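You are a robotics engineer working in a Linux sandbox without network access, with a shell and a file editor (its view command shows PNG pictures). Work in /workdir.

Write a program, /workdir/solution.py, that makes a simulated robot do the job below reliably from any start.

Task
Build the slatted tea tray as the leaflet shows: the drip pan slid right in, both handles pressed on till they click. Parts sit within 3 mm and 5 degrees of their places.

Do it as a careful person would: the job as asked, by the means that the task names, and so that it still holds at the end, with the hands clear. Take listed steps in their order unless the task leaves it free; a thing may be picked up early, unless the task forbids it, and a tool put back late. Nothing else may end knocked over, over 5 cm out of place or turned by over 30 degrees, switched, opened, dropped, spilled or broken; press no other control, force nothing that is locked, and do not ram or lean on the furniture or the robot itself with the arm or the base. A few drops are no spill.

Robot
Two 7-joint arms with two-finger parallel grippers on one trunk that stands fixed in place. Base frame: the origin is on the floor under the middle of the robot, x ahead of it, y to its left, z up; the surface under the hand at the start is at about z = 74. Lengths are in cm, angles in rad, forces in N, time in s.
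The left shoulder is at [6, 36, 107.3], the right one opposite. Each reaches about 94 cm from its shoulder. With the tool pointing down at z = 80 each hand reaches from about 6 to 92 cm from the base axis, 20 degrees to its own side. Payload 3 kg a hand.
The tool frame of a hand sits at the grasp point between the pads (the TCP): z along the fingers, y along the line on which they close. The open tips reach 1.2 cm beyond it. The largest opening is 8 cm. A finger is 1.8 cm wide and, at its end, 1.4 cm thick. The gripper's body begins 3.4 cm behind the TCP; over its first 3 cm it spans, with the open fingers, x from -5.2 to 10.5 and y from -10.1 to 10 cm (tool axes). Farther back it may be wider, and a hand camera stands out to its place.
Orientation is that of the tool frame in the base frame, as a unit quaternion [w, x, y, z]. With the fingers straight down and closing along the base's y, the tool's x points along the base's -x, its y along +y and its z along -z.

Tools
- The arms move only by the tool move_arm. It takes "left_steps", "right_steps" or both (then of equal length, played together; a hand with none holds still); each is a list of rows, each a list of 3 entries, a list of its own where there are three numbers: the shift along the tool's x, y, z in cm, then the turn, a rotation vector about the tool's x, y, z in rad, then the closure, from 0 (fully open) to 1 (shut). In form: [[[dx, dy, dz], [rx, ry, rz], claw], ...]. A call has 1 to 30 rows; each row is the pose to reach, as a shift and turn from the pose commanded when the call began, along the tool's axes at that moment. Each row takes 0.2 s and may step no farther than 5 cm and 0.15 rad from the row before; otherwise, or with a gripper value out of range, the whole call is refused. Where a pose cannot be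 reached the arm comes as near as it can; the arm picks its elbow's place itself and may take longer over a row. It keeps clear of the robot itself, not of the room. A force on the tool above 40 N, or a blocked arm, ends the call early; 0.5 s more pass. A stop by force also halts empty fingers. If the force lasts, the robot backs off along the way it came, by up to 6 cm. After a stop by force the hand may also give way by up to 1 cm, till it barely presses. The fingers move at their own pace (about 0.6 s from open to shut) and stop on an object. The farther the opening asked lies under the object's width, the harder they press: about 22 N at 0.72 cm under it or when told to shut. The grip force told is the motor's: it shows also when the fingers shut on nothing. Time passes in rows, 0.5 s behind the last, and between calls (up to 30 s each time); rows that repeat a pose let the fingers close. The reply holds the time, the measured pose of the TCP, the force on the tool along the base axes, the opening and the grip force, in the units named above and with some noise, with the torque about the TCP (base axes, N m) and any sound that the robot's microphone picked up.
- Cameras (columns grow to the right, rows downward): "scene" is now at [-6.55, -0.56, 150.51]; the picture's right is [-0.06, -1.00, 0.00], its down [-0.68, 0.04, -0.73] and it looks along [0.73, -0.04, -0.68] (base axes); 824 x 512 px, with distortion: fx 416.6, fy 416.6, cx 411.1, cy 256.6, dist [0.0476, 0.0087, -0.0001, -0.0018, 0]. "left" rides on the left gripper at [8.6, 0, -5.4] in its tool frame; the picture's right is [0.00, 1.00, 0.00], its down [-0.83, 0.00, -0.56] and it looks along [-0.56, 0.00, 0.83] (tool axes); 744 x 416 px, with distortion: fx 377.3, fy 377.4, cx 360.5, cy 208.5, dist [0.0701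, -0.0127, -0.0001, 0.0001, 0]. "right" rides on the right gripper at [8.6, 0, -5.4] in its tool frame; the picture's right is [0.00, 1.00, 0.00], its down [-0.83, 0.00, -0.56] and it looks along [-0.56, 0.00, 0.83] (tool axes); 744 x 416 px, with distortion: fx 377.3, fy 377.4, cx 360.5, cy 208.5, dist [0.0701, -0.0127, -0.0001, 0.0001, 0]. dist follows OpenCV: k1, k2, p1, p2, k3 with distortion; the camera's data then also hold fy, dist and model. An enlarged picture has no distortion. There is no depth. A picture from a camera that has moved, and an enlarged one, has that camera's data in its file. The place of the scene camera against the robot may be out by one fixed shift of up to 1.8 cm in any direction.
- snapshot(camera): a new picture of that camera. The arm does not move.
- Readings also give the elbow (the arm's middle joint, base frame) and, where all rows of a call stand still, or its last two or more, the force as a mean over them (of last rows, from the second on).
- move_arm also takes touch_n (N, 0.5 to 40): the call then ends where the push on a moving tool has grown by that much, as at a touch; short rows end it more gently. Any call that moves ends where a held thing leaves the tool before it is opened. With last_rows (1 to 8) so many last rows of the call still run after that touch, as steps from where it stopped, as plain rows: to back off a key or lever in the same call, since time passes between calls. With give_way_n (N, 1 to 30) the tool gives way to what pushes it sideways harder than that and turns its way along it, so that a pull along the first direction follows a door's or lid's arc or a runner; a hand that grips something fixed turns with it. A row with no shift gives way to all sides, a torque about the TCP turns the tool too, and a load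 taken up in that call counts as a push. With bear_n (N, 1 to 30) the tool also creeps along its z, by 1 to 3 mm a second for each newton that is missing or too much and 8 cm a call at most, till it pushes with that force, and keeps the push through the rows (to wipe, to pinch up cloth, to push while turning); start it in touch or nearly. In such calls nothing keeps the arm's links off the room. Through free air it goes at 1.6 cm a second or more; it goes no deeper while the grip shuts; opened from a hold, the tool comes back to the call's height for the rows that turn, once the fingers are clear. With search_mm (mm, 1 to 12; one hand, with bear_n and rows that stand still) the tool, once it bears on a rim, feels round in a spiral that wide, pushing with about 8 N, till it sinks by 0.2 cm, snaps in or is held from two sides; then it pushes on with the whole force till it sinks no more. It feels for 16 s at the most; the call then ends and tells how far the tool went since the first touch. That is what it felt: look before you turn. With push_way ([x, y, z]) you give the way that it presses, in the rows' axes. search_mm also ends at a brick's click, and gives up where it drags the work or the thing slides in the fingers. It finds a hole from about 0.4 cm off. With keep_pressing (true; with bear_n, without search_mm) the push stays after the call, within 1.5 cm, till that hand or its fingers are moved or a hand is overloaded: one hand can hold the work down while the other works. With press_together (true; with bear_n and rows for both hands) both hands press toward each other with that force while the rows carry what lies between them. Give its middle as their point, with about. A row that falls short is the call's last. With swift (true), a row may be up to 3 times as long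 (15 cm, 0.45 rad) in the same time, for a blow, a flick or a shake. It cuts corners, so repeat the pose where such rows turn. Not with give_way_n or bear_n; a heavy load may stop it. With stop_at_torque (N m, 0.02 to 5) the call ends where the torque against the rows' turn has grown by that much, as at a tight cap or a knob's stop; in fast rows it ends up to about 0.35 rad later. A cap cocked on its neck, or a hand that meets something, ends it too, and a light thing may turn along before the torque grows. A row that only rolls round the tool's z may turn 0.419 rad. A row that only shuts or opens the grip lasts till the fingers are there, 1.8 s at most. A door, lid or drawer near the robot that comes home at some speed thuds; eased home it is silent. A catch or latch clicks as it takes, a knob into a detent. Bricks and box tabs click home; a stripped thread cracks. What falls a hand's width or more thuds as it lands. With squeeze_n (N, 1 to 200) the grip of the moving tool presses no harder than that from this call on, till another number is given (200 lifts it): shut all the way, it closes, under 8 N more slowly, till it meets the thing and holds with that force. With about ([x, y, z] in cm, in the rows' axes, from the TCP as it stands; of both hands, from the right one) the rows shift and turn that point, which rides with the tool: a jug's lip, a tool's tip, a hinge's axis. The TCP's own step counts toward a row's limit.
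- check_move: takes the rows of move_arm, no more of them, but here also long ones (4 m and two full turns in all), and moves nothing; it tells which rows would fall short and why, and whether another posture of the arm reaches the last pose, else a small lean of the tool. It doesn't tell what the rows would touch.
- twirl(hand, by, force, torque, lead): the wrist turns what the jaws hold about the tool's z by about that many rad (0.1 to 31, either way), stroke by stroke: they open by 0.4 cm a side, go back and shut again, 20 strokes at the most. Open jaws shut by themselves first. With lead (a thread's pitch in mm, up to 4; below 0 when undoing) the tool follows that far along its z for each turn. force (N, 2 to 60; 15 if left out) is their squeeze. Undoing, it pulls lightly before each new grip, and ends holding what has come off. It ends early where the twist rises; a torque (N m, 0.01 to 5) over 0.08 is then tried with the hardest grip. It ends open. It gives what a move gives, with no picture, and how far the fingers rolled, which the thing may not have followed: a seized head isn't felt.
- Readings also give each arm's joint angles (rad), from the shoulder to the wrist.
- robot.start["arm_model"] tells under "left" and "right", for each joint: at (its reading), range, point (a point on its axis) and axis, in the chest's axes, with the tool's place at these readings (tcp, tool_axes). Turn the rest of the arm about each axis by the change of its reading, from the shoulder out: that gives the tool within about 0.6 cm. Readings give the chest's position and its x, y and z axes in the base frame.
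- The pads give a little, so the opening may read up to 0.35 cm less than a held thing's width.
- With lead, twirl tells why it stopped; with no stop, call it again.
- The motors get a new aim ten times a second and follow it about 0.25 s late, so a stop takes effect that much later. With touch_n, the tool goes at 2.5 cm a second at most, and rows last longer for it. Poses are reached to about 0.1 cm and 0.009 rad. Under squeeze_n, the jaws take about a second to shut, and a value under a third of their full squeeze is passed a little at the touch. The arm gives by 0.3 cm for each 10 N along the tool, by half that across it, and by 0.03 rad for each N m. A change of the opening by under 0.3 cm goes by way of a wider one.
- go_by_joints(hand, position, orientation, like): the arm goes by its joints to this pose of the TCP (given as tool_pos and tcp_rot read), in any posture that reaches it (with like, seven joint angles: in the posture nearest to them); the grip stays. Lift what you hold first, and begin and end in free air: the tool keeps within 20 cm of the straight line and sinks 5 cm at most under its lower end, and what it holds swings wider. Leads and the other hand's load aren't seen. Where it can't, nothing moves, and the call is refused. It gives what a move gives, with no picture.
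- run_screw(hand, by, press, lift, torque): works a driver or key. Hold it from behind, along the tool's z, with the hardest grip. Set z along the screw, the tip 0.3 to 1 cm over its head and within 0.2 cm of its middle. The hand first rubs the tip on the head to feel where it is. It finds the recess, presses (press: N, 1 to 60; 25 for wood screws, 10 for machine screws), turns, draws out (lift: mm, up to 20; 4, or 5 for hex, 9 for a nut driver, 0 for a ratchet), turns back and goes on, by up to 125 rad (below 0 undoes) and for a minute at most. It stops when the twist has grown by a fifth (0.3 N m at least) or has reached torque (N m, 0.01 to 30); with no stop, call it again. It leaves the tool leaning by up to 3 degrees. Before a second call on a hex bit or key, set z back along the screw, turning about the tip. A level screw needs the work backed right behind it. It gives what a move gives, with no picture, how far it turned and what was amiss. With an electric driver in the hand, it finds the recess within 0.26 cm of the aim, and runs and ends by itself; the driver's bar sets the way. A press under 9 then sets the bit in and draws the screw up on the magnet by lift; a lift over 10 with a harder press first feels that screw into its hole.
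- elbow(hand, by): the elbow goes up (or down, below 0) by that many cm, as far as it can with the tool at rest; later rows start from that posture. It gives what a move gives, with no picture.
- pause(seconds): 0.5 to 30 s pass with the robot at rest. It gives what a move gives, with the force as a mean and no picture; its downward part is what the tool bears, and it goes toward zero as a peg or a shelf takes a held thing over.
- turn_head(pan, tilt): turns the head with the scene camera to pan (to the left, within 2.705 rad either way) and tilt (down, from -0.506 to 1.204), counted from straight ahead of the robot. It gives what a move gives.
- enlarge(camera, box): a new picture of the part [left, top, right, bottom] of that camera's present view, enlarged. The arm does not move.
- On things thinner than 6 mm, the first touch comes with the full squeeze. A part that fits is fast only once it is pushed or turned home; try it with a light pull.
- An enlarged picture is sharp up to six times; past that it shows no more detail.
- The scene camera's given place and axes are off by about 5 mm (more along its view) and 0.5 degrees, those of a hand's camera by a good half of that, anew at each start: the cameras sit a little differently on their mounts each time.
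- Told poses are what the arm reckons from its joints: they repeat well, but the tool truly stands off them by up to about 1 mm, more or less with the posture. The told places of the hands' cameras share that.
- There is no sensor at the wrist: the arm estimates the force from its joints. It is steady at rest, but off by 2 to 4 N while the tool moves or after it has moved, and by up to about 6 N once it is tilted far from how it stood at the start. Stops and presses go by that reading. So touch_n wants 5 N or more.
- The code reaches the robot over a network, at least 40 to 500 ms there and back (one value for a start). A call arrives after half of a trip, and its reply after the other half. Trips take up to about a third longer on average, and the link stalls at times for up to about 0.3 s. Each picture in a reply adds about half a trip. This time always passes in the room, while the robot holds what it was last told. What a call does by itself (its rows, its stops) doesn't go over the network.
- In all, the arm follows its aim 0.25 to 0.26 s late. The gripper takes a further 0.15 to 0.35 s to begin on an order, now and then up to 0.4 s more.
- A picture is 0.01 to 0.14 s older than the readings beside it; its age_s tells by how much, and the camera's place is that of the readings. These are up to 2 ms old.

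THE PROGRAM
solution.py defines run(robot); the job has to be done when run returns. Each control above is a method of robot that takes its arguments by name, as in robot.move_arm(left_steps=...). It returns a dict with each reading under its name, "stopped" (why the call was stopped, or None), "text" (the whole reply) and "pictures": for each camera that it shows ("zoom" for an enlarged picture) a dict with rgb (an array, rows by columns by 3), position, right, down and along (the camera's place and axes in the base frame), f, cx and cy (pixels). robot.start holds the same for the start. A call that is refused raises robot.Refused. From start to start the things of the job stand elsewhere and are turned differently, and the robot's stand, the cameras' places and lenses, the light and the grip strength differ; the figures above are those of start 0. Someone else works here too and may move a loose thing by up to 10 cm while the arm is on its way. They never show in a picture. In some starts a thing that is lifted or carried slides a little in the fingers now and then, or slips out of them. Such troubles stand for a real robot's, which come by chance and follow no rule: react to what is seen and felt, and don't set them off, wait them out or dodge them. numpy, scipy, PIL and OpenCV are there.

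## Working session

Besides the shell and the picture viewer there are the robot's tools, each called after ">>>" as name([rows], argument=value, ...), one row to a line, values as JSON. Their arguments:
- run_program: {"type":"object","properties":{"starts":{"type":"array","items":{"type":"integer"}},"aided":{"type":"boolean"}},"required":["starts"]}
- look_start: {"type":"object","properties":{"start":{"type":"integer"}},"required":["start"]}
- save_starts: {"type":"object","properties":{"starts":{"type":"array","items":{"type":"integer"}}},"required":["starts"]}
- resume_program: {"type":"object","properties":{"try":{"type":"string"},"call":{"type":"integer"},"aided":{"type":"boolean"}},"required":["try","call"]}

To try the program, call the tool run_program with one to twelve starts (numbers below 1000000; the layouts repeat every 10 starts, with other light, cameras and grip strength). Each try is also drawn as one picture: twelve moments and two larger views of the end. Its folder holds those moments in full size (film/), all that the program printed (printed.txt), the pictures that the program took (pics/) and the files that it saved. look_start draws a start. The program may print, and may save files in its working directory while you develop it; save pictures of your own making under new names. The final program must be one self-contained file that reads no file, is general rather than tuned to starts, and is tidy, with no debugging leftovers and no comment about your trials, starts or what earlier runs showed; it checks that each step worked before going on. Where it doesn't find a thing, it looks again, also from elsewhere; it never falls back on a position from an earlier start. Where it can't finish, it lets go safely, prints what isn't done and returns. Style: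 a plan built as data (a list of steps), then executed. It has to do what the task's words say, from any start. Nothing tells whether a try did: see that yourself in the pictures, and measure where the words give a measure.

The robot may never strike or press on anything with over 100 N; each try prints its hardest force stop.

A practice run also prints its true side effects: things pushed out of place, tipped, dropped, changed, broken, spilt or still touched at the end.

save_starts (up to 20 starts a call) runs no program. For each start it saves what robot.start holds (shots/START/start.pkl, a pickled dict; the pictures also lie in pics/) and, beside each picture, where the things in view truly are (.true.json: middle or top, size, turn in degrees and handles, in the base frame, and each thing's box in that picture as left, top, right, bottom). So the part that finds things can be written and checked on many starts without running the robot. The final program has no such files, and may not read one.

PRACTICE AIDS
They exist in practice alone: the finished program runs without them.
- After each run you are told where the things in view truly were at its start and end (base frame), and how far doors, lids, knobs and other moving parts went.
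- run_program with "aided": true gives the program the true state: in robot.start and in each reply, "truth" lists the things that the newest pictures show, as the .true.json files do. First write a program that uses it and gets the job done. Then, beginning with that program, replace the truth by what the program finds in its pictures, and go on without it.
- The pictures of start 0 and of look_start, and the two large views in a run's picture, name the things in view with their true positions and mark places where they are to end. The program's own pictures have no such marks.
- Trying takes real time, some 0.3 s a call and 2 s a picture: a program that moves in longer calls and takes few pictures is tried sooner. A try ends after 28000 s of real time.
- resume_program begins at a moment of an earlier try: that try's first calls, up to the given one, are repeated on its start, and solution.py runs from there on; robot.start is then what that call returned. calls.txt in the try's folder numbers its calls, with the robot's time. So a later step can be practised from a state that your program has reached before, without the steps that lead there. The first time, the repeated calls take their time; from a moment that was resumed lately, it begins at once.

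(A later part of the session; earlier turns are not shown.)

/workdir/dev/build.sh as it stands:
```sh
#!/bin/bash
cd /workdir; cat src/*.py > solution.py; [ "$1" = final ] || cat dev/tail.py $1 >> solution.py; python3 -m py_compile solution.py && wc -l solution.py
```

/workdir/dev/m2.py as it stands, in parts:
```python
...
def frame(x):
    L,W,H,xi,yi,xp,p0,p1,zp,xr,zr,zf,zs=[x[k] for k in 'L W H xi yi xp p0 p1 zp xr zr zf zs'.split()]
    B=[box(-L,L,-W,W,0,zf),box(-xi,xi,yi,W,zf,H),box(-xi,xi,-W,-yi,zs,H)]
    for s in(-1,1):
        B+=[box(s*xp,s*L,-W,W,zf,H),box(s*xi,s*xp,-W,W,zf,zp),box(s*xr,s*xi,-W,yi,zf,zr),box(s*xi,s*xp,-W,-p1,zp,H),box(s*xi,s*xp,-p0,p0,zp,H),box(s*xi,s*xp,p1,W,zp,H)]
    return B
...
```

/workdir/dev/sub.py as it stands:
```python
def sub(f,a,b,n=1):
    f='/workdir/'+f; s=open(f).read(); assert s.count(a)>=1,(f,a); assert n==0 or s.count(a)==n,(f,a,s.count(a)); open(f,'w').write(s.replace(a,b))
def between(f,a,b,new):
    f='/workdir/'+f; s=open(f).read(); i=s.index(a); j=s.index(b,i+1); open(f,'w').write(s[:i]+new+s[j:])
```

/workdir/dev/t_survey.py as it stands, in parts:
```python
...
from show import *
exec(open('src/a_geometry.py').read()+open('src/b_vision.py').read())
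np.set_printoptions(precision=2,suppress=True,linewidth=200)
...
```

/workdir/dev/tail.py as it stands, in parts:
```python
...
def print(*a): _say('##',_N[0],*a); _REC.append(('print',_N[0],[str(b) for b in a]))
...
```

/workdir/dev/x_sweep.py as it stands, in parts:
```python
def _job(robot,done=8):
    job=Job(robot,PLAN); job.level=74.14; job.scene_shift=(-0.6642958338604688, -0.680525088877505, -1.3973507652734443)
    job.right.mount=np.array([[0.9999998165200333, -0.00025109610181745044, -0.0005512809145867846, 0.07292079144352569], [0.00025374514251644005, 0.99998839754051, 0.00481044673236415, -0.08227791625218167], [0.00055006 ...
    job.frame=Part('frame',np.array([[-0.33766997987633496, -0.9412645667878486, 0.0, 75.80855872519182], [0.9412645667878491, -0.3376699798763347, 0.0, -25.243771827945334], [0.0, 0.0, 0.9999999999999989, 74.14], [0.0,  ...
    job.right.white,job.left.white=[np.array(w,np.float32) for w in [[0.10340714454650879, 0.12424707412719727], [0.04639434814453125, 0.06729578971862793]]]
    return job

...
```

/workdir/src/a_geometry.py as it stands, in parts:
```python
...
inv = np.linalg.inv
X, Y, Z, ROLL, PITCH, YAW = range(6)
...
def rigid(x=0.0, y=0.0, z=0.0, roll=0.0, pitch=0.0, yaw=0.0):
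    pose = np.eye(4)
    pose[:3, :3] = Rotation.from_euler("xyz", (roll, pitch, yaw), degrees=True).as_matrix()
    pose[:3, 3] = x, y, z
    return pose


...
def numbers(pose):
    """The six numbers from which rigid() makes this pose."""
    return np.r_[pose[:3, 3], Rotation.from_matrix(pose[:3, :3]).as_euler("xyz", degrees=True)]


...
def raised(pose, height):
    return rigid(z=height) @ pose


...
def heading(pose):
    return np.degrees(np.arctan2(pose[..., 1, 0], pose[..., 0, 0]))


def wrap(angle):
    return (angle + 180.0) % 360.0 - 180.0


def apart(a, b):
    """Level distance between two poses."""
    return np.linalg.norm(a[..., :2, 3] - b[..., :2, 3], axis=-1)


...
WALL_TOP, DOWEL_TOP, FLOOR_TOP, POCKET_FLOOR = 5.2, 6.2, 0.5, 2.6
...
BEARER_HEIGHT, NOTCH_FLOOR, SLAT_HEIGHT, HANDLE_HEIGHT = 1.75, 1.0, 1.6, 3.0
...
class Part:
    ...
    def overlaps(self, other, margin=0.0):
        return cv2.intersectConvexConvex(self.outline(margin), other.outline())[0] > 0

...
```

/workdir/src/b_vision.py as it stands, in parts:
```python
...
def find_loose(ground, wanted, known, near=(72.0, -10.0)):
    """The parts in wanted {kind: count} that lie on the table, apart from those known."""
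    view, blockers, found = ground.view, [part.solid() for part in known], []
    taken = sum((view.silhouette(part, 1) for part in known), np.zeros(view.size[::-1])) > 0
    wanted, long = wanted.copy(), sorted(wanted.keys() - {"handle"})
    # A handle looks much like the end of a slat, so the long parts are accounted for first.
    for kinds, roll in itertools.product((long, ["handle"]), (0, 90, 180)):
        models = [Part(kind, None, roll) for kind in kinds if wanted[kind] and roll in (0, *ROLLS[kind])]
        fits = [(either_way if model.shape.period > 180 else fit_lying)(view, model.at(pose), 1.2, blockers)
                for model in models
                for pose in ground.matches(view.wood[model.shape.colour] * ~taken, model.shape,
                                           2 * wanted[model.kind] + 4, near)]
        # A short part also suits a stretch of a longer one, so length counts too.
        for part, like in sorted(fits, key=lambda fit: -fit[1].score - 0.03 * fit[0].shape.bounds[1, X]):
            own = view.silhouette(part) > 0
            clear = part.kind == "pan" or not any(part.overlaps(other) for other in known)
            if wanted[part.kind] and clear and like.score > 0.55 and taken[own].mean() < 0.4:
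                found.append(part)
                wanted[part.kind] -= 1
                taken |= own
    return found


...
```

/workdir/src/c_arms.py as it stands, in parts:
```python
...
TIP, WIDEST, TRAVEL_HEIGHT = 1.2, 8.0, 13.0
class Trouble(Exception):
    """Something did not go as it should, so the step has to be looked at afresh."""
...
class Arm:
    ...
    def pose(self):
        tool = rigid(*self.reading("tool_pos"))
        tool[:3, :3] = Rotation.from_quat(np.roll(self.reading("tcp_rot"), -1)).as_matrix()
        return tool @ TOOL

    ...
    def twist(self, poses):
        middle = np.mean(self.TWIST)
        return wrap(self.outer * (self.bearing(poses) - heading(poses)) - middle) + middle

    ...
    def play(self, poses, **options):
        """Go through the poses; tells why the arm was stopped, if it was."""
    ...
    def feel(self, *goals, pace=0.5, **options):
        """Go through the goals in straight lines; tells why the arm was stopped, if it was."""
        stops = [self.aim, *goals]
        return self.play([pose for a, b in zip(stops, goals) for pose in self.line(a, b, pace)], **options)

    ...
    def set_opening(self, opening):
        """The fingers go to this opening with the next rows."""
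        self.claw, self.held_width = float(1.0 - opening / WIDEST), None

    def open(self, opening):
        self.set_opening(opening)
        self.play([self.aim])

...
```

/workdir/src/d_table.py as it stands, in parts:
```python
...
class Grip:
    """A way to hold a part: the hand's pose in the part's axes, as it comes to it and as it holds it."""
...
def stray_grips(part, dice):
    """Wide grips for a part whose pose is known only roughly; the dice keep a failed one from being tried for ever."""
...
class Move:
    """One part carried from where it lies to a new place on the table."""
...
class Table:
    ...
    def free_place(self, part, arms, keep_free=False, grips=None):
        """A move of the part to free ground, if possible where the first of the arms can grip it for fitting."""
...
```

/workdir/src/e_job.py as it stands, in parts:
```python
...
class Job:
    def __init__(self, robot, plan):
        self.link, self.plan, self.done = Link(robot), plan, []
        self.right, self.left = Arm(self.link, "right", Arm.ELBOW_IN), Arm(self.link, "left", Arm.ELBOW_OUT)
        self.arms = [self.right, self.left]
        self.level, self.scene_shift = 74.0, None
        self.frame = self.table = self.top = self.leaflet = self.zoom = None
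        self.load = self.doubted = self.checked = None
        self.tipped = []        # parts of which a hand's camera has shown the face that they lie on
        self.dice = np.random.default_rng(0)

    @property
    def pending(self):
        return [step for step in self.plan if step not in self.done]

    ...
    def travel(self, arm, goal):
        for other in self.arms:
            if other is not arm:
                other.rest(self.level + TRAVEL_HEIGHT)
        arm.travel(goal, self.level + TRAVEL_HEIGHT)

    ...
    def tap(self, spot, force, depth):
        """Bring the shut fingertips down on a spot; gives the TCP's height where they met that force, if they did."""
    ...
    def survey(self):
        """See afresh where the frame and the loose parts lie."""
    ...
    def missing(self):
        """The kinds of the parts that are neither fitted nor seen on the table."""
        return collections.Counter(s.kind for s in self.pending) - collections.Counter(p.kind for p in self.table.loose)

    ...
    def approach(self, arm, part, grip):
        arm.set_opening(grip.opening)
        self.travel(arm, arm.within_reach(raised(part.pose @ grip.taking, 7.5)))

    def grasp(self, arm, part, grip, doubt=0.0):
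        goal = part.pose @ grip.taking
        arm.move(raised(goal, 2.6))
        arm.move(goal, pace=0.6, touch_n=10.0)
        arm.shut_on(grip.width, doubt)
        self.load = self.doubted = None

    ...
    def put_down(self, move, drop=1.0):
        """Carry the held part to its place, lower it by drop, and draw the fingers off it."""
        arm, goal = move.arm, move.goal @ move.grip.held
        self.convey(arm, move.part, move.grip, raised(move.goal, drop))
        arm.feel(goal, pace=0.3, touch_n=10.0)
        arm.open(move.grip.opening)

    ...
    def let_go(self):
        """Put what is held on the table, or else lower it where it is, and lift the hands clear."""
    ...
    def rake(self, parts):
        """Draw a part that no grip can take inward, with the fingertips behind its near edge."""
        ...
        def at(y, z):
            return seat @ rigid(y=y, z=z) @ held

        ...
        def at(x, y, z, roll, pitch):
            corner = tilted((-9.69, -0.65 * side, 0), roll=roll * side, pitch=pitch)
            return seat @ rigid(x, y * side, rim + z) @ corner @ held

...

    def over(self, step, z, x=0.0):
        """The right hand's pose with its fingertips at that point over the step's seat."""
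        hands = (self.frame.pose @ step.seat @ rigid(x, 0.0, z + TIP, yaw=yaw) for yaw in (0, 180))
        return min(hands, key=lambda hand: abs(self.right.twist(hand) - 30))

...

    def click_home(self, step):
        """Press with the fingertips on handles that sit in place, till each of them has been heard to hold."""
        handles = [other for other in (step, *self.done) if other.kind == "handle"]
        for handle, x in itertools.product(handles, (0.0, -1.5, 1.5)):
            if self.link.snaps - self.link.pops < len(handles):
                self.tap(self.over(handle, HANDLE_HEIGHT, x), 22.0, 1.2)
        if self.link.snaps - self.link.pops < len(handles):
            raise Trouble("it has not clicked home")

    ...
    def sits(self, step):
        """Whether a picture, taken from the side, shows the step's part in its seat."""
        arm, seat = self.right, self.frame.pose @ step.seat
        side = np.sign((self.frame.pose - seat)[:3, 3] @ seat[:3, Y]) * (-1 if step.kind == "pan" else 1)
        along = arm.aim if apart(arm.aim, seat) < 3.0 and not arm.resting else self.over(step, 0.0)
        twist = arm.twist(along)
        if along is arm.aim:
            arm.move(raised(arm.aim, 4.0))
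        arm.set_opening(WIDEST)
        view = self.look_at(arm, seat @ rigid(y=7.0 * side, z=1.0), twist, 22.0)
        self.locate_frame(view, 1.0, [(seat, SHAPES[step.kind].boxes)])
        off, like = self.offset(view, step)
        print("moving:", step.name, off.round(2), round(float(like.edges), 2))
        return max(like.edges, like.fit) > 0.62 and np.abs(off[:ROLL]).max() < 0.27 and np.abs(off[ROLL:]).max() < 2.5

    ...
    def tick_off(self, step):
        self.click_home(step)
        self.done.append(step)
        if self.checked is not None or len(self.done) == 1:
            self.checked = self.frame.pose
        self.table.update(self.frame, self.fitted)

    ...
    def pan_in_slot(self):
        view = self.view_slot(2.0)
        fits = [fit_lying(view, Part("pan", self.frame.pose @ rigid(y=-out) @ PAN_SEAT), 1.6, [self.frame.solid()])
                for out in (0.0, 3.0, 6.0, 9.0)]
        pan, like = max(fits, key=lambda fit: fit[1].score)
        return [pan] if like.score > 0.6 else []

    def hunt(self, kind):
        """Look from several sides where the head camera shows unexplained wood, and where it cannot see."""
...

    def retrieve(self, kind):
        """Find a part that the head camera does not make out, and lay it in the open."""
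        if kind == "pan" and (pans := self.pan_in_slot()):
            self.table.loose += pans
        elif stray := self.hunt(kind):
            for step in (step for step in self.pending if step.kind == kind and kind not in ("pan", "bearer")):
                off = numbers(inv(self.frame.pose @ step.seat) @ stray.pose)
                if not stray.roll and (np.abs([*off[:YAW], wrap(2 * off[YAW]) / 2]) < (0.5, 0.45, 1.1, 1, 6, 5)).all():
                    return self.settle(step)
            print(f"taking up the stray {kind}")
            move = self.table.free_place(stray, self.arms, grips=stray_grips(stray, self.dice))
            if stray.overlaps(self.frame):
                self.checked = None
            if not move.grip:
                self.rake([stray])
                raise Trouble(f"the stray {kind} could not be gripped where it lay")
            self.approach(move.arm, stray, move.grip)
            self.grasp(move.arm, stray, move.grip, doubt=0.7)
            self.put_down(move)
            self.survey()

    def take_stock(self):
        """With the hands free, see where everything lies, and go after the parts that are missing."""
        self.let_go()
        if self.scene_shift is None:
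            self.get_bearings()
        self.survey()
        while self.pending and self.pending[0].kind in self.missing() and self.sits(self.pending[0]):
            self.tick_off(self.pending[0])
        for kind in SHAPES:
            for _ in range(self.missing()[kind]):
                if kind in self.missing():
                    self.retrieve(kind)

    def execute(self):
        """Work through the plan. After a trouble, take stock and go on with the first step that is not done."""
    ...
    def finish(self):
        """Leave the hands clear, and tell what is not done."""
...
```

View /workdir/pics/a.png

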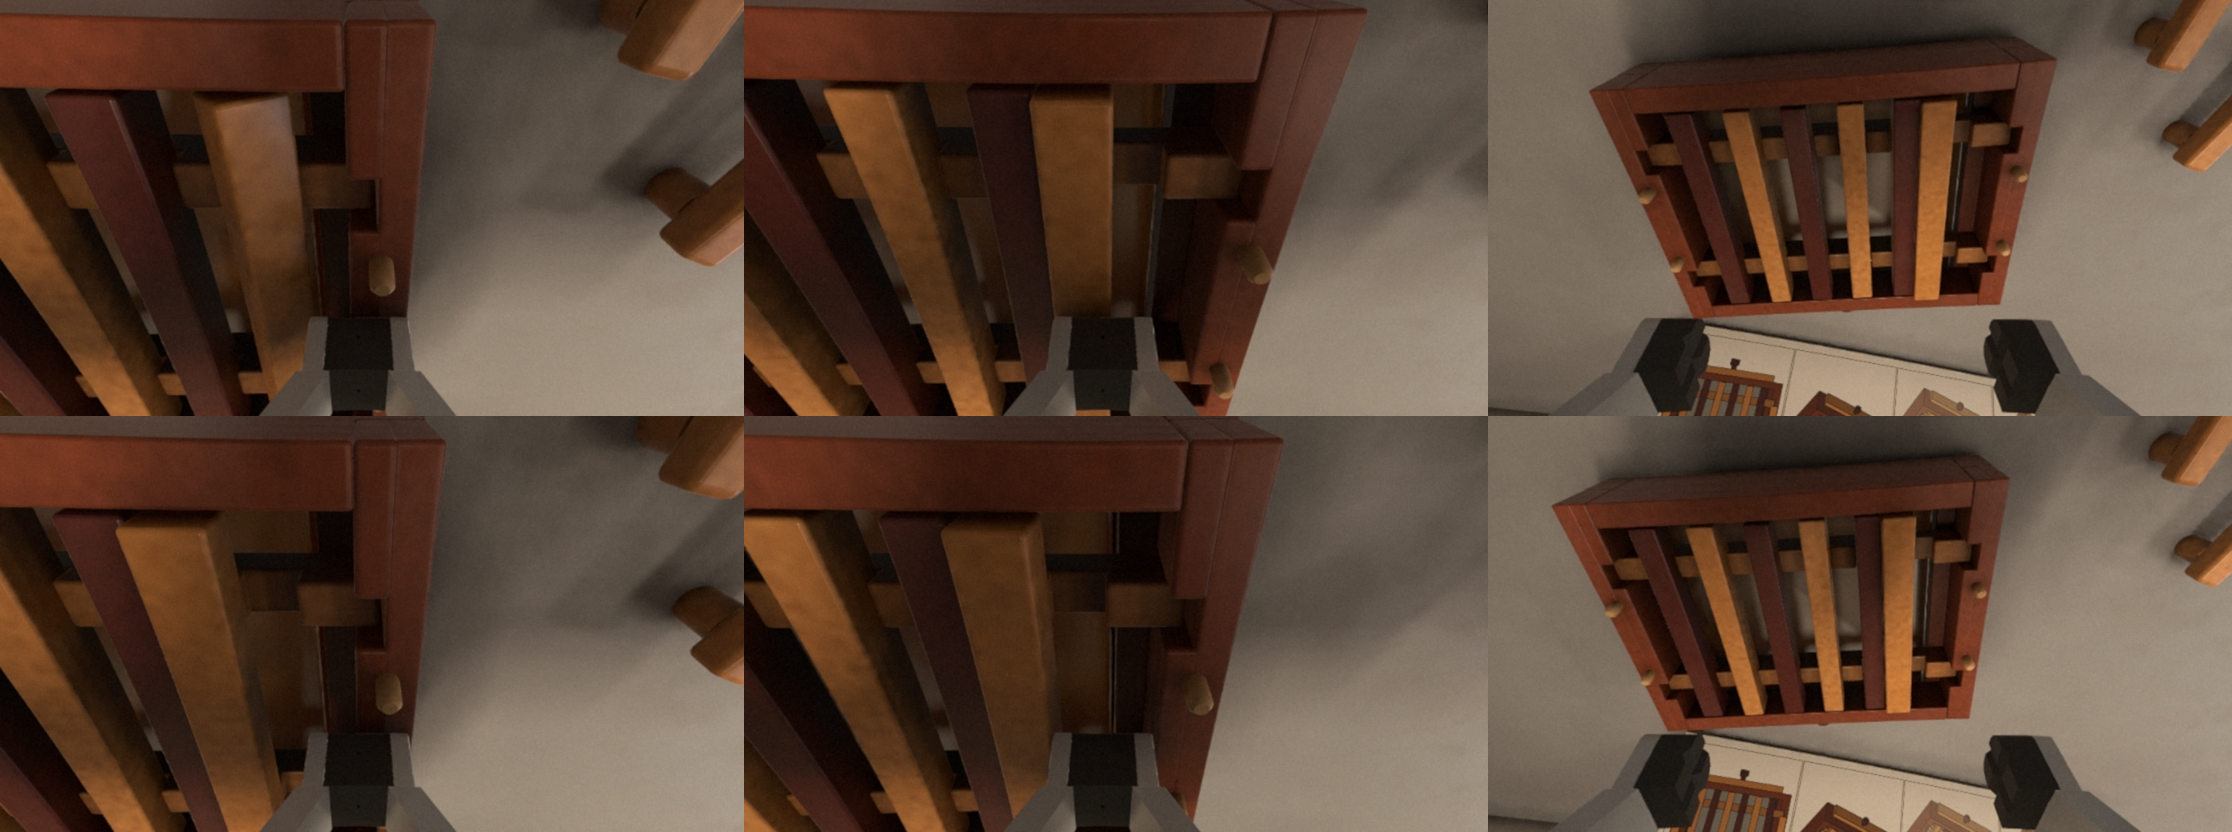

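```bash
cd /workdir && grep -n -A4 "touch_n': 8.0.* w 3\.[12]" runs/0{16,17,18,19,20,21,24}_*/log.txt | cut -c1-190 | head -70; grep -h "peck" -B2 runs/021_start60/log.txt | head -8; grep -h "rolling" -A14 runs/024_start3/log.txt | cut -c1-170 | grep -v fit | head -60
```

```text
runs/019_start52/log.txt:15:11 r move 9 {'touch_n': 8.0} [ 74.37 -19.19  80.54   0.22  -0.13   7.91] w 3.17 F [1.3, -0.2, 0.7] t 766.9 
runs/019_start52/log.txt-16-12 r move 1  [ 74.36 -19.18  80.55   0.22  -0.13   7.91] w 0.0 F [1.0, -1.0, -0.2] t 768.2 
runs/019_start52/log.txt-17-13 snapshot right
runs/019_start52/log.txt-18-## 13 grip 1.72 0.0 0.0
runs/019_start52/log.txt-19-14 r move 1  [ 74.37 -19.19  80.56   0.22  -0.13   7.91] w 1.58 F [0.9, -0.8, -0.5] t 769.8 
--
runs/024_start3/log.txt:873:587 r move 9 {'touch_n': 8.0} [ 73.5  -18.64  81.     0.     0.    19.81] w 3.24 F [-1.4, -1.0, 0.8] t 1547.3 stopped in row 9 (right hand): the force on the tool
runs/024_start3/log.txt-874-## 587 pale slat in notch 6: the right hand did not get there (stopped in row 9 (right hand): the force on the tool changed by as much as was asked; the commanded
runs/024_start3/log.txt-875-588 r move 1  [ 73.5  -18.64  81.     0.     0.    19.81] w 4.06 F [-0.8, -0.6, 0.6] t 1548.6 
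runs/024_start3/log.txt-876-589 r move 5  [ 73.45 -18.64  84.9    0.     0.    19.81] w 4.06 F [-1.2, 0.3, -1.9] t 1550.3 
runs/024_start3/log.txt-877-590 r move 5  [ 65.06 -24.91  95.97   0.34   0.11   0.  ] w 4.06 F [-1.3, -0.8, 1.6] t 1552.6 
--
runs/024_start3/log.txt:901:605 r move 9 {'touch_n': 8.0} [ 73.45 -18.63  81.    -0.34   0.06  19.58] w 3.16 F [-3.4, -0.8, 5.8] t 1583.4 
runs/024_start3/log.txt-902-606 r move 1  [ 73.48 -18.6   80.8    0.07  -0.25  19.58] w 0.0 F [-2.5, -1.4, 3.6] t 1584.6 
runs/024_start3/log.txt-903-607 r move 1  [ 73.5  -18.55  80.75   0.07  -0.25  19.58] w 0.39 F [-2.9, 0.7, 4.2] t 1585.8 
runs/024_start3/log.txt-904-608 r move 2  [ 73.37 -18.63  84.6    0.07  -0.25  19.7 ] w 0.39 F [-1.4, -1.1, -0.3] t 1586.9 
runs/024_start3/log.txt-905-609 r move 4  [ 72.26 -26.17  91.58   0.14   0.21  14.01] w 8.0 F [-1.5, 1.3, 0.6] t 1588.3 
--
runs/024_start3/log.txt:937:628 r move 9 {'touch_n': 8.0} [ 73.43 -18.55  81.     0.11  -0.02  19.81] w 3.24 F [-1.0, -0.2, 1.3] t 1623.5 stopped in row 9 (right hand): the force on the tool
runs/024_start3/log.txt-938-## 628 pale slat in notch 6: the right hand did not get there (stopped in row 9 (right hand): the force on the tool changed by as much as was asked; the commanded
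runs/024_start3/log.txt-939-629 r move 1  [ 73.41 -18.65  81.     0.11  -0.02  19.81] w 4.02 F [-1.5, -0.5, 1.3] t 1624.7 
runs/024_start3/log.txt-940-630 r move 5  [ 73.38 -18.67  84.93   0.11  -0.02  19.81] w 4.02 F [0.0, 0.2, -0.9] t 1626.3 
runs/024_start3/log.txt-941-631 r move 5  [ 64.95 -25.01  96.03  -0.11   0.11   0.23] w 4.02 F [-0.7, -0.7, 1.0] t 1628.1 
--
runs/024_start3/log.txt:965:646 r move 9 {'touch_n': 8.0} [ 73.43 -18.65  80.7   -0.13  -0.09  19.92] w 3.24 F [-0.8, 0.4, 0.4] t 1659.3 
runs/024_start3/log.txt-966-647 r move 1  [ 73.46 -18.64  80.79  -0.13  -0.09  19.92] w 0.0 F [-1.0, -0.4, 3.1] t 1660.7 
runs/024_start3/log.txt-967-648 r move 1  [ 73.44 -18.67  80.71  -0.13  -0.09  19.92] w 0.43 F [-1.3, -0.7, 2.1] t 1662.3 
runs/024_start3/log.txt-968-649 r move 2  [ 73.45 -18.62  84.68  -0.13  -0.09  19.92] w 0.39 F [-0.7, 0.5, 0.9] t 1663.4 
runs/024_start3/log.txt-969-650 r move 4  [ 72.18 -26.18  91.52   0.33  -0.16  14.36] w 8.0 F [-0.6, 1.1, -0.8] t 1664.9 
185 r move 1  [ 79.65 -28.25  81.04   0.03   0.11  29.8 ] w 1.19 F [0.3, 0.1, -1.0] t 377.9 
186 r move 7 {'touch_n': 6.0} [ 79.69 -28.23  80.48  -0.11   0.03  29.8 ] w 1.19 F [-1.5, 1.7, 1.9] t 379.9 
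## 186 moving: peck 0.0 [-0.06 -0.03  0.43 -0.11  0.03  0.17] 0.5409171048345245
--
218 r move 1  [ 76.67 -23.48  81.13   0.11  -0.03  29.43] w 1.19 F [1.4, 0.6, -1.0] t 430.1 
219 r move 7 {'touch_n': 6.0} [ 76.72 -23.48  80.36   0.03   0.11  29.55] w 1.19 F [-1.4, 0.5, -0.6] t 432.1 
## 219 moving: peck 0.0 [-0.08  0.03  0.28  0.03  0.11 -0.16] 0.5051959649049182
--
## 48 rolling the bearer back
49 r go_b 0  [ 64.99 -25.03  95.97  -0.23   0.11   0.11] w 3.39 F [-1.4, 0.3, 0.4] t 487.4 
50 r move 13  [ 59.35 -47.13  83.31  -0.08  -0.08  89.84] w 2.89 F [-2.2, 0.4, 0.9] t 491.3 
51 snapshot right
   sides {90: 1.13, 'bearer': 0.56, 180: 0.76}
52 r move 2  [ 59.42 -47.04  78.44  -0.08  -0.08  89.84] w 2.89 F [-0.7, -0.3, 1.3] t 493.5 
53 r move 5 {'touch_n': 10.0} [ 59.42 -47.08  75.76  -0.08   0.08  89.84] w 2.89 F [-0.9, 0.8, -0.9] t 495.2 
54 r move 1  [ 59.42 -47.08  75.76  -0.16   0.    90.32] w 1.72 F [-0.9, 0.8, -0.4] t 496.4 
55 r move 21  [52.41 -9.46 86.8  -0.11  0.04 40.13] w 1.72 F [-0.5, 0.2, 0.8] t 501.3 
56 r move 16  [ 51.9   -8.92  86.49 -78.08  -0.01  39.91] w 1.72 F [2.9, 0.1, 0.6] t 505.1 
57 r move 26 {'touch_n': 10.0} [ 51.9   -8.91  78.68 -78.02  -0.03  39.88] w 1.72 F [2.2, -0.5, 2.3] t 511.0 
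58 r move 11 {'touch_n': 10.0} [ 51.88  -8.96  75.5  -77.99   0.05  39.81] w 1.72 F [2.9, 0.1, 1.0] t 513.8 
59 r move 1  [ 51.87  -8.93  75.46 -77.93  -0.06  39.9 ] w 2.85 F [2.1, 0.1, 1.4] t 515.0 
60 r move 7  [ 49.36  -5.93  75.45 -77.93  -0.06  39.9 ] w 2.85 F [2.3, -1.1, 0.9] t 517.0 
--
## 283 rolling the dark slat back
284 r go_b 0  [ 65.   -25.09  95.99   0.    -0.11   0.  ] w 3.35 F [-1.9, -0.3, 1.2] t 966.0 
285 r move 9  [ 70.96   3.62  83.29   0.16 -10.13  29.76] w 2.65 F [-0.5, 0.1, -0.4] t 968.5 
286 snapshot right
   sides {90: 1.79, 'dark slat': 0.98}
287 r move 2  [71.04  3.65 78.36 -0.01 -9.85 29.77] w 2.65 F [-0.8, 1.5, 0.2] t 970.5 
288 r move 5 {'touch_n': 10.0} [71.08  3.62 75.76 -0.01 -9.85 29.77] w 2.65 F [-2.5, 1.1, -0.5] t 972.1 
289 r move 1  [71.11  3.73 75.81 -0.01 -9.85 29.77] w 1.52 F [-1.1, 0.4, 0.2] t 973.2 
290 r move 14  [52.42 -6.94 86.74 -0.01 -9.85 29.77] w 1.52 F [-2.3, 1.1, -0.5] t 976.6 
291 r move 19  [ 52.03  -6.27  86.38 -77.87  -2.28  40.11] w 1.52 F [2.1, 0.5, 1.3] t 981.1 
292 r move 26 {'touch_n': 10.0} [ 52.11  -6.26  78.64 -77.87  -2.28  40.11] w 1.52 F [2.4, 1.0, 0.2] t 987.1 
293 r move 11 {'touch_n': 10.0} [ 52.06  -6.24  75.39 -78.32  -2.07  39.77] w 1.52 F [2.0, -0.6, 0.7] t 989.9 
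294 r move 1  [ 52.06  -6.24  75.37 -78.32  -2.07  39.77] w 2.73 F [2.4, -0.6, 1.0] t 991.2 
295 r move 7  [ 49.58  -3.28  75.37 -78.32  -2.07  39.77] w 2.73 F [0.6, 0.0, 1.1] t 993.2 
--
## 399 rolling the dark slat back
400 r go_b 0  [ 64.95 -25.01  96.01   0.11   0.11   0.  ] w 3.39 F [-1.2, 1.6, 1.4] t 1191.6 
401 r move 8  [69.08 -0.96 83.28 -0.21 -9.93 15.71] w 2.69 F [0.1, 1.5, 0.0] t 1194.0 
402 snapshot right
   sides {90: 1.93, 'dark slat': 0.92}
403 r move 2  [68.86 -1.07 78.44 -0.09 -9.95 15.58] w 2.69 F [-2.1, -0.8, 0.8] t 1195.8 
404 r move 5 {'touch_n': 10.0} [68.93 -1.14 75.72  0.26 -9.99 15.55] w 2.69 F [-1.0, 0.9, 0.3] t 1197.5 
405 r move 1  [ 68.92  -1.12  75.72   0.24 -10.11  15.56] w 1.52 F [-1.1, 0.8, 0.7] t 1198.7 
406 r move 12  [52.4  -6.97 86.74  0.07 -9.88 30.13] w 1.52 F [-1.6, 1.3, 0.8] t 1201.7 
407 r move 19  [ 52.02  -6.17  86.36 -78.34  -1.91  39.97] w 1.52 F [1.0, 0.9, 0.5] t 1206.2 
408 r move 26 {'touch_n': 10.0} [ 52.09  -6.25  78.62 -78.34  -1.91  39.97] w 1.52 F [2.3, -0.3, 0.2] t 1212.0 
409 r move 11 {'touch_n': 10.0} [ 52.06  -6.22  75.37 -78.16  -2.11  39.61] w 1.52 F [1.6, -0.6, 0.8] t 1214.8 
410 r move 1  [ 52.06  -6.21  75.37 -78.16  -2.11  39.61] w 2.73 F [1.6, -0.3, 1.1] t 1216.4 
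411 r move 7  [ 49.52  -3.22  75.41 -78.16  -2.11  39.61] w 2.73 F [1.6, -0.5, 1.2] t 1218.4 
```

```bash
cd /workdir && grep -n "survey\|^##" runs/024_start3/log.txt | grep -v "moving: \(held\|now\|peck\)" | cut -c1-220 | tail -50
```

```text
672:## 453 pale slat in notch 2: the part slipped out of the fingers
678:   survey real 1144 cpu 119 frame [ 75.84 -25.25 109.85] pale s[64,18,143] pale s[68,-12,33] pale s[65,10,175] handle[65,-6,177] handle[60,-12,7]
679:## 458 moving the pale slat with the right hand
694:   survey real 1174 cpu 122 frame [ 75.83 -25.25 109.86] pale s[64,18,143] pale s[69,2,15] pale s[65,10,175] handle[65,-6,177] handle[60,-12,7]
722:## 489 moving: pale slat in notch 2 [ 0.01  0.    0.07  0.   -0.19 -0.12] 0.95
731:## 495 DROP pale slat [  1.   0.  12. -90.]
733:## 496 pale slat in notch 4: the part slipped out of the fingers
739:   survey real 1247 cpu 127 frame [ 75.8  -25.27 109.75] pale s[64,18,143] handle[65,-6,177] handle[60,-12,7]
745:## 504 moving: pale slat in notch 4 [ 0.01  0.06  0.04  0.   -0.12 -0.14] 0.96
754:## 510 DROP pale slat [  9.   0.  11. -84.]
756:## 511 pale slat in notch 6: the part slipped out of the fingers
762:   survey real 1283 cpu 131 frame [ 75.8  -25.26 109.76] handle[65,-6,177] handle[60,-12,6]
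768:## 519 moving: pale slat in notch 6 [ 0.08  0.07  0.11 -0.    1.   -0.39] 0.28
777:## 527 moving: stray [ 74.2  -19.8   78.74] (0, array([ 73.84, -19.27,  78.21,  -0.  ,  -5.56,  11.76])) 0.6864460903195043
782:## 527 taking up the stray pale slat
787:## 531 pale slat in notch 6: the fingers shut to 0.00 cm on what should be 1.7 cm wide
793:   survey real 1327 cpu 137 frame [ 75.81 -25.26 109.77] pale s90[59,-13,5] handle[65,-6,177]
803:## 545 moving: stray [ 74.2  -19.8   78.74] (180, array([  75.78,  -18.93,   78.18,    0.  ,   14.85, -166.79])) 0.6706095151806302
808:## 545 taking up the stray handle
809:## 545 drawing the handle nearer with the right hand
817:   survey real 1378 cpu 143 frame [ 75.81 -25.26 109.76] handle[65,-6,177] handle[60,-12,7]
818:## 552 pale slat in notch 6: the stray handle could not be gripped where it lay
820:   survey real 1384 cpu 145 frame [ 75.8  -25.26 109.72] handle[65,-6,177] handle[60,-12,6]
826:## 556 moving: pale slat in notch 6 [-0.13 -0.03 -0.01  0.    0.35  1.05] 0.31
835:## 564 moving: stray [ 74.2  -19.8   78.74] (0, array([  73.58,  -19.75,   78.65,    0.  ,   -1.54, -164.44])) 0.6330778999504529
840:## 564 taking up the stray pale slat
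845:## 568 pale slat in notch 6: the fingers shut to 0.00 cm on what should be 1.7 cm wide
852:   survey real 1446 cpu 151 frame [ 75.8  -25.24 109.71] handle[65,-6,177] handle[60,-12,7]
858:## 577 moving: pale slat in notch 6 [ 0.   -0.11  0.13  0.    0.41 -0.22] 0.51
867:## 585 moving: stray [ 73.6  -18.6   78.74] (0, array([ 73.51, -18.61,  77.95,   0.  ,  -0.09,  20.57])) 0.5776691232251145
874:## 587 pale slat in notch 6: the right hand did not get there (stopped in row 9 (right hand): the force on the tool changed by as much as was asked; the commanded pose now lies on the row's line, as far along as the 
880:   survey real 1500 cpu 155 frame [ 75.8  -25.25 109.77] handle[65,-6,177] handle[60,-12,6]
886:## 595 moving: pale slat in notch 6 [-0.   -0.11  0.14  0.    0.19  0.06] 0.56
895:## 603 moving: stray [ 74.2  -18.6   78.14] (0, array([ 73.58, -18.62,  77.85,  -0.  ,   1.1 ,  18.64])) 0.5523410961120907
909:## 610 moving: pale slat in notch 6 [-0.03 -0.05  0.08 -0.    0.51  0.01] 0.5
910:## 610 pale slat in notch 6: the pale slat in notch 6 does not settle
916:   survey real 1563 cpu 161 frame [ 75.8  -25.23 109.76] handle[65,-6,177] handle[60,-12,7]
922:## 618 moving: pale slat in notch 6 [-0.04 -0.04  0.08  0.    0.29  0.04] 0.53
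931:## 626 moving: stray [ 73.6  -18.6   78.74] (0, array([ 73.56, -18.68,  77.94,   0.  ,   0.63,  19.56])) 0.58514707787397
938:## 628 pale slat in notch 6: the right hand did not get there (stopped in row 9 (right hand): the force on the tool changed by as much as was asked; the commanded pose now lies on the row's line, as far along as the 
944:   survey real 1613 cpu 166 frame [ 75.81 -25.24 109.73] handle[65,-6,177] handle[60,-12,7]
950:## 636 moving: pale slat in notch 6 [-0.06 -0.05  0.08  0.    0.29  0.08] 0.49
959:## 644 moving: stray [ 73.6  -18.6   78.74] (0, array([ 73.59, -18.74,  77.95,   0.  ,  -0.3 ,  19.79])) 0.6020532847783632
973:## 651 moving: pale slat in notch 6 [ 0.01 -0.07  0.12  0.    0.53 -0.05] 0.42
974:## 651 pale slat in notch 6: the pale slat in notch 6 does not settle
980:   survey real 1675 cpu 173 frame [ 75.76 -25.12 109.65] pale s90[59,-13,6] handle[65,-6,177]
990:## 665 moving: stray [ 73.6  -18.6   78.74] (0, array([  73.15,  -18.78,   76.4 ,    0.  ,   -2.39, -158.66])) 0.6401972101951897
995:## 665 taking up the stray handle
996:## 665 pale slat in notch 6: the handle cannot be moved from where it lies
999:## 667 Not done: pale slat in notch 6, left handle, right handle
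```

```bash
cd /workdir && cat dev/sub.py && python3 - <<'EOF'
import sys; sys.path.insert(0,'dev')
from sub import sub, between
sub('src/b_vision.py','for kinds, roll in itertools.product((long, ["handle"]), (0, 90, 180)):','for roll, kinds in itertools.product((0, 90, 180), (long, ["handle"])):',1)
f='src/e_job.py'
between(f,'    def over(self, step, z, x=0.0):','    def click_home(self, step):','''    def over(self, place, z, x=0.0):
        """The right hand's pose with its fingertips at that point over a place."""
        hands = (place @ rigid(x, 0.0, z + TIP, yaw=yaw) for yaw in (0, 180))
        return min(hands, key=lambda hand: abs(self.right.twist(hand) - 30))

    def press(self, step, x=0.0):
        self.tap(self.over(self.frame.pose @ step.seat, HANDLE_HEIGHT, x), 22.0, 1.2)

''')
sub(f,'self.tap(self.over(handle, HANDLE_HEIGHT, x), 22.0, 1.2)','self.press(handle, x)',1)
sub(f,'self.over(step, 0.0)','self.over(seat, 0.0)',1)
between(f,'    def retrieve(self, kind):','    def take_stock(self):','''    def skim(self, slat, in_notches=False):
        """Pinch what stands proud of the frame of a slat that has sunk into it.

        One that leans a little in its notches is stood up by that and drops in. One that leans too far to be pinched
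        is rolled with a stroke across it. Any other is laid on the table.
        """
        arm = self.right
        hand = self.over(rigid(*slat.pose[:2, 3], self.level, yaw=heading(slat.pose)), WALL_TOP + 0.08)
        arm.set_opening(3.8)
        self.travel(arm, raised(hand, 2.5))
        arm.feel(hand, pace=0.3, touch_n=8.0)
        arm.open(0.0)
        if arm.width < 0.9:
            self.stroke = -self.stroke
            arm.feel(hand @ rigid(y=self.stroke), pace=0.15, touch_n=20.0)
        elif in_notches and arm.width < 1.36:
            arm.open(arm.width + 0.45)
        else:
            arm.held_width, held = arm.width, inv(slat.pose) @ hand
            arm.move(raised(hand, 2.5), pace=0.5)
            self.load = Move(slat.at(raised(slat.pose, 2.5)), raised(slat.pose, 2.5), arm, Grip(held, held, 1.6, 2.8, 0.0))
            self.let_go()

    def settle(self, step):
        """Help a part that is all but in place."""
        if step.kind == "handle":
            self.press(step)
        else:
            self.skim(Part(step.kind, self.frame.pose @ step.seat), in_notches=True)
        if not self.sits(step):
            raise Trouble(f"the {step.name} does not settle")
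        self.tick_off(step)

    def take_up(self, stray):
        """Lay a stray part in the open."""
        print(f"taking up the stray {stray.kind}")
        move = self.table.free_place(stray, self.arms, grips=stray_grips(stray, self.dice))
        _, _, z, _, pitch, _ = numbers(inv(self.frame.pose) @ stray.pose)
        if on_frame := stray.overlaps(self.frame):
            self.checked = None
        # The dark slats leave the fingers no room beside a pale one.
        cramped = stray.kind == "pale slat" or stray.kind == "dark slat" and not move.grip
        if cramped and on_frame and POCKET_FLOOR < z < WALL_TOP - 0.5 and abs(pitch) < 8.0:
            self.skim(stray)
        elif move.grip:
            self.approach(move.arm, stray, move.grip)
            self.grasp(move.arm, stray, move.grip, doubt=0.7)
            self.put_down(move)
        else:
            self.rake([stray])
        self.survey()
        if stray.kind in self.missing() and not move.grip:
            raise Trouble(f"the stray {stray.kind} could not be gripped where it lay")

    def retrieve(self, kind):
        """Go after a part that the head camera does not make out."""
        if kind == "pan" and (pans := self.pan_in_slot()):
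            self.table.loose += pans
        elif stray := self.hunt(kind):
            for step in (step for step in self.pending if step.kind == kind and kind not in ("pan", "bearer")):
                off = numbers(inv(self.frame.pose @ step.seat) @ stray.pose)
                if not stray.roll and (np.abs([*off[:YAW], wrap(2 * off[YAW]) / 2]) < (0.5, 0.45, 1.1, 1, 6, 5)).all():
                    return self.settle(step)
            self.take_up(stray)

''')
sub(f,'''        self.dice = np.random.default_rng(0)

    @property''','''        self.stroke = 1.7       # across a leaning slat; each time the other way
        self.dice = np.random.default_rng(0)

    @property''',1)
EOF
head -7 dev/x_sweep.py > dev/x_go.py; cat >> dev/x_go.py <<'EOF'
def _run(robot):
    job=_job(robot)
    try: job.execute()
    finally: job.finish()
EOF
dev/build.sh dev/x_go.py
```

```text
def sub(f,a,b,n=1):
    f='/workdir/'+f; s=open(f).read(); assert s.count(a)>=1,(f,a); assert n==0 or s.count(a)==n,(f,a,s.count(a)); open(f,'w').write(s.replace(a,b))
def between(f,a,b,new):
    f='/workdir/'+f; s=open(f).read(); i=s.index(a); j=s.index(b,i+1); open(f,'w').write(s[:i]+new+s[j:])
1918 solution.py
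```

```bash
cd /workdir && python3 - <<'EOF'
import sys; sys.path.insert(0,'dev')
from sub import sub, between
f='src/e_job.py'
sub(f,'''            self.load = Move(slat.at(raised(slat.pose, 2.5)), raised(slat.pose, 2.5), arm, Grip(held, held, 1.6, 2.8, 0.0))''','''            self.load = Move(slat.at(raised(slat.pose, 2.5)), slat.pose, arm, Grip(held, held, 1.6, 2.8, 0.0))''')
sub(f,'''        print(f"taking up the stray {stray.kind}")
        move =''','''        print(f"taking up the stray {stray.kind}")
        lacking = self.missing()[stray.kind]
        move =''')
sub(f,'''        if stray.kind in self.missing() and not move.grip:
            raise Trouble(f"the stray {stray.kind} could not be gripped where it lay")''','''        if self.missing()[stray.kind] >= lacking:
            raise Trouble(f"the stray {stray.kind} does not lie in the open yet")''')
EOF
dev/build.sh dev/x_go.py
```

```text
1919 solution.py
```

>>> resume_program(try="024_start3", call=827)

```text
start 3: the program ran to its end; ended at 1904 s after 146 calls; force stops 0; side effects: none; picture: runs/029_start3/film.png
truly, at the start (base frame, cm): tea tray frame middle [81.0, -14.0, 77.1], turned -81.0 degrees; drip pan middle [82.8, -40.6, 75.3], turned -93.0 degrees; notched bearer middle [60.6, -24.2, 74.9], turned 116.0 degrees; notched bearer middle [68.9, -24.0, 74.9], turned 91.0 degrees; dark slat middle [84.3, 1.1, 74.8], turned -95.0 degrees; pale slat middle [60.2, 1.6, 74.8], turned -47.0 degrees; dark slat middle [82.4, 9.2, 74.8], turned 67.0 degrees; pale slat middle [64.4, 9.9, 74.8], turned -96.0 degrees; dark slat middle [80.3, 20.5, 74.8], turned -153.0 degrees; pale slat middle [63.4, 17.7, 74.8], turned -127.0 degrees; tray handle middle [64.8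, -6.4, 75.5], turned -93.0 degrees; tray handle middle [60.5, -12.4, 75.5], turned -83.0 degrees; needle case middle [58.0, 40.5, 72.9], turned -85.0 degrees; wax tin middle [66.0, 41.5, 73.0], turned -90.0 degrees
truly, at the end (base frame, cm): tea tray frame middle [75.8, -25.2, 77.1], turned 110.0 degrees; drip pan middle [78.0, -24.5, 75.8], turned 110.0 degrees; notched bearer middle [79.8, -23.8, 77.5], turned 110.0 degrees; notched bearer middle [71.9, -26.7, 77.5], turned 110.0 degrees; dark slat middle [74.4, -21.3, 78.5], turned -70.0 degrees; pale slat middle [77.3, -29.1, 78.5], turned -70.0 degrees; dark slat middle [76.3, -26.5, 78.5], turned 110.0 degrees; pale slat middle [75.4, -23.9, 78.5], turned -70.0 degrees; dark slat middle [78.2, -31.8, 78.5], turned -70.0 degrees; pale slat middle [73.3, -18.7, 78.5], turned -70.0 degrees; tray handle middle [72.4, -16.0, 80.8], turned -70.0 degrees; tray handle middle [79.2, -34.5, 80.8], turned -70.0 degrees
27 pale slat in notch 6: the pale slat in notch 6 does not settle
43 taking up the stray pale slat
74 pale slat in notch 6: the pale slat lies on another face than it seemed to
79 rolling the pale slat back
146 The tray is built.
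```

```bash
cd /workdir && cat dev/mkjob.py; grep -n "^##" runs/029_start3/log.txt | tail -8; tail -45 runs/029_start3/calls.txt | cut -c1-150; cat dev/x_handles.py | cut -c1-200
```

```text
# usage: mkjob.py RUN call -> prints a _job(robot) that restores the recorded state
import sys,pickle,re,numpy as np
run,n=sys.argv[1],int(sys.argv[2])
R=pickle.load(open(f'/workdir/runs/{run}/rec.pkl','rb')); s=[r for r in R if r[0]=='state' and r[1]<=n][-1][2]
b=[l for l in open(f'/workdir/runs/{run}/log.txt') if 'bearings' in l]
lm=[float(x) for x in re.findall(r'\[([^\]]*)\]',b[-1])[1].split()] if b else [0]*6
print(f'''
def _job(robot,done={s['done']}):
    job=Job(robot,PLAN); job.level={float(s['level'])}; job.scene_shift={tuple(map(float,s['shift']))}
    job.right.mount=np.array({s['mount'].tolist()}); job.left.mount=rigid(*{lm})
    job.frame=Part('frame',np.array({s['frame'].tolist()})); job.done=PLAN[:done]; job.checked=job.frame.pose
    job.right.white,job.left.white=[np.array(w,np.float32) for w in {[w.tolist() for w in s['whites']]}]
    return job
''')
179:## 114 moving: pale slat in notch 6 [ 0.06  0.04  0.07 -0.   -0.16 -0.5 ] 0.93
191:## 123 moving: held [-0.1   0.05  0.11  0.03 -0.18 -0.26] 0.8279221931494181 0.028456895604113797
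193:## 123 moving: now [ 0.03 -0.05  2.93  0.    0.    0.21]
202:## 129 moving: left handle [ 0.06 -0.01  0.05  0.   -0.12 -0.44] 0.91
214:## 138 moving: held [-0.11  0.04  0.11  0.28 -0.21 -0.03] 0.7134660482024274 -0.1788792541902784
216:## 138 moving: now [ 0.1  -0.03  2.72 -0.    0.    0.01]
225:## 144 moving: right handle [-0.11  0.03 -0.14  0.    0.56  0.57] 0.93
228:## 146 The tray is built.
929 1835.5 s move_arm
930 1835.6 s snapshot
931 1836.6 s move_arm
932 1836.7 s snapshot
933 1838.5 s move_arm
934 1841.8 s move_arm
935 1843.4 s move_arm
936 1845.5 s move_arm
937 1847.1 s move_arm
938 1848.3 s move_arm
939 1849.4 s move_arm
940 1851.3 s move_arm
941 1851.4 s snapshot
942 1853.8 s move_arm
943 1854.0 s snapshot
944 1855.9 s move_arm
945 1857.6 s move_arm
946 1858.8 s move_arm
947 1863.1 s move_arm
948 1863.2 s snapshot
949 1864.1 s move_arm
950 1864.2 s snapshot
951 1867.3 s move_arm
952 1869.7 s move_arm
953 1871.2 s move_arm
954 1872.3 s move_arm
955 1874.5 s move_arm
956 1874.6 s snapshot
957 1877.2 s move_arm
958 1877.4 s snapshot
959 1879.4 s move_arm
960 1881.9 s move_arm
961 1883.1 s move_arm
962 1885.8 s move_arm
963 1886.0 s snapshot
964 1886.9 s move_arm
965 1887.1 s snapshot
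966 1892.0 s move_arm
967 1896.4 s move_arm
968 1897.6 s move_arm
969 1898.7 s move_arm
970 1900.1 s move_arm
971 1900.2 s snapshot
972 1901.7 s move_arm
973 1903.8 s go_by_joints
PLAN[:]=PLAN[-2:]+PLAN[:-2]
def _stop(job,step): raise KeyError('test over')
PLAN[2].method=_stop
```

```bash
cd /workdir && cat > dev/mkdrop.sh <<'EOF'
#!/bin/bash
# usage: mkdrop.sh jobfile done seed times [rolls]
cd /workdir
cat $1 > dev/x_tmp.py
cat >> dev/x_tmp.py <<EOF
import random as _rd, sys
_cv=Job.convey; _dropped=collections.Counter(); _rng=_rd.Random($3)
def _cv2(s,arm,part,grip,goal):
    step=s.pending[0]
    if sys._getframe(1).f_code.co_name=='bring' and _dropped[step.name]<$4:
        _dropped[step.name]+=1; play=arm.play
        def cut(poses,**o):
            del arm.play; rng=_rng
            near=[k for k,p in enumerate(poses) if apart(p,s.frame.pose)<rng.choice([9,12,16,16])] or [len(poses)//2]
            k=rng.choice(near if rng.random()<${5:-0.6} and part.kind!='pan' else range(3,len(poses))); arm.play(poses[:k+1]); print('DROP',part.kind,numbers(inv(s.frame.pose)@arm.pose)[[0,1,2,5]].round(0)); arm.open(4.0)
            raise Trouble('the part slipped out of the fingers')
        arm.play=cut
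    return _cv(s,arm,part,grip,goal)
Job.convey=_cv2
def _run(robot):
    job=_job(robot,$2)
    try: job.execute()
    finally: job.finish()
EOF
dev/build.sh dev/x_tmp.py
EOF
chmod +x dev/mkdrop.sh; head -7 dev/x_sweep.py > dev/job3.py; dev/mkdrop.sh dev/job3.py 9 1 1
```

```text
1908 solution.pycat: dev/x_tmp.py: No such file or directory
bash: EOF: command not found
dev/mkdrop.sh: line 23: warning: here-document at line 5 delimited by end-of-file (wanted `EOF')
```

>>> resume_program(try="029_start3", call=941)

```text
start 3: the program ran to its end; ended at 2386 s after 228 calls; force stops 0; side effects: none; picture: runs/030_start3/film.png
truly, at the start (base frame, cm): tea tray frame middle [81.0, -14.0, 77.1], turned -81.0 degrees; drip pan middle [82.8, -40.6, 75.3], turned -93.0 degrees; notched bearer middle [60.6, -24.2, 74.9], turned 116.0 degrees; notched bearer middle [68.9, -24.0, 74.9], turned 91.0 degrees; dark slat middle [84.3, 1.1, 74.8], turned -95.0 degrees; pale slat middle [60.2, 1.6, 74.8], turned -47.0 degrees; dark slat middle [82.4, 9.2, 74.8], turned 67.0 degrees; pale slat middle [64.4, 9.9, 74.8], turned -96.0 degrees; dark slat middle [80.3, 20.5, 74.8], turned -153.0 degrees; pale slat middle [63.4, 17.7, 74.8], turned -127.0 degrees; tray handle middle [64.8, -6.4, 75.5], turned -93.0 degrees; tray handle middle [60.5, -12.4, 75.5], turned -83.0 degrees; needle case middle [58.0, 40.5, 72.9], turned -85.0 degrees; wax tin middle [66.0, 41.5, 73.0], turned -90.0 degrees
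truly, at the end (base frame, cm): tea tray frame middle [75.8, -25.2, 77.1], turned 110.0 degrees; drip pan middle [78.0, -24.5, 75.8], turned 110.0 degrees; notched bearer middle [79.8, -23.7, 77.5], turned 110.0 degrees; notched bearer middle [71.9, -26.6, 77.5], turned 110.0 degrees; dark slat middle [74.4, -21.2, 78.5], turned -70.0 degrees; pale slat middle [77.3, -29.1, 78.5], turned -70.0 degrees; dark slat middle [76.4, -26.4, 78.5], turned 110.0 degrees; pale slat middle [75.4, -23.8, 78.5], turned -70.0 degrees; dark slat middle [78.3, -31.8, 78.5], turned -70.0 degrees; pale slat middle [73.4, -18.6, 78.5], turned -70.0 degrees; tray handle middle [64.8, -6.4, 75.5], turned -93.0 degrees; tray handle middle [60.5, -12.4, 75.5], turned -83.0 degrees
truly, parts that move: kit box inner wall turns from 90 (shut) to 0 (open) degrees: -0 at the start, -0 to -0 on the way, -0 at the end
 as much as was asked; the commanded pose now lies on the row's line, as far along as the tool got)
69 taking up the stray bearer
72 back bearer: the right hand did not get there (stopped in row 3 (right hand): the force on the tool changed by as much as was asked; the commanded pose now lies on the row's line, as far along as the tool got)
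88 taking up the stray bearer
91 back bearer: the right hand did not get there (stopped in row 4 (right hand): the force on the tool changed by as much as was asked; the commanded pose now lies on the row's line, as far along as the tool got)
108 taking up the stray bearer
111 back bearer: the right hand did not get there (stopped in row 3 (right hand): the force on the tool changed by as much as was asked; the commanded pose now lies on the row's line, as far along as the tool got)
127 taking up the stray bearer
130 back bearer: the right hand did not get there (stopped in row 3 (right hand): the force on the tool changed by as much as was asked; the commanded pose now lies on the row's line, as far along as the tool got)
147 taking up the stray bearer
150 back bearer: the right hand did not get there (stopped in row 4 (right hand): the force on the tool changed by as much as was asked; the commanded pose now lies on the row's line, as far along as the tool got)
166 taking up the stray bearer
169 back bearer: the right hand did not get there (stopped in row 3 (right hand): the force on the tool changed by as much as was asked; the commanded pose now lies on the row's line, as far along as the tool got)
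185 taking up the stray bearer
188 back bearer: the right hand did not get there (stopped in row 3 (right hand): the force on the tool changed by as much as was asked; the commanded pose now lies on the row's line, as far along as the tool got)
204 taking up the stray bearer
207 back bearer: the right hand did not get there (stopped in row 4 (right hand): the force on the tool changed by as much as was asked; the commanded pose now lies on the row's line, as far along as the tool got)
223 taking up the stray bearer
226 back bearer: the right hand did not get there (stopped in row 2 (right hand): the force on the tool changed by as much as was asked; the commanded pose now lies on the row's line, as far along as the tool got)
228 Not done: back bearer, front bearer, dark slat in notch 1, dark slat in notch 3, dark slat in notch 5, pale slat in notch 2, pale slat in notch 4, pale slat in notch 6, left handle, right handle
```

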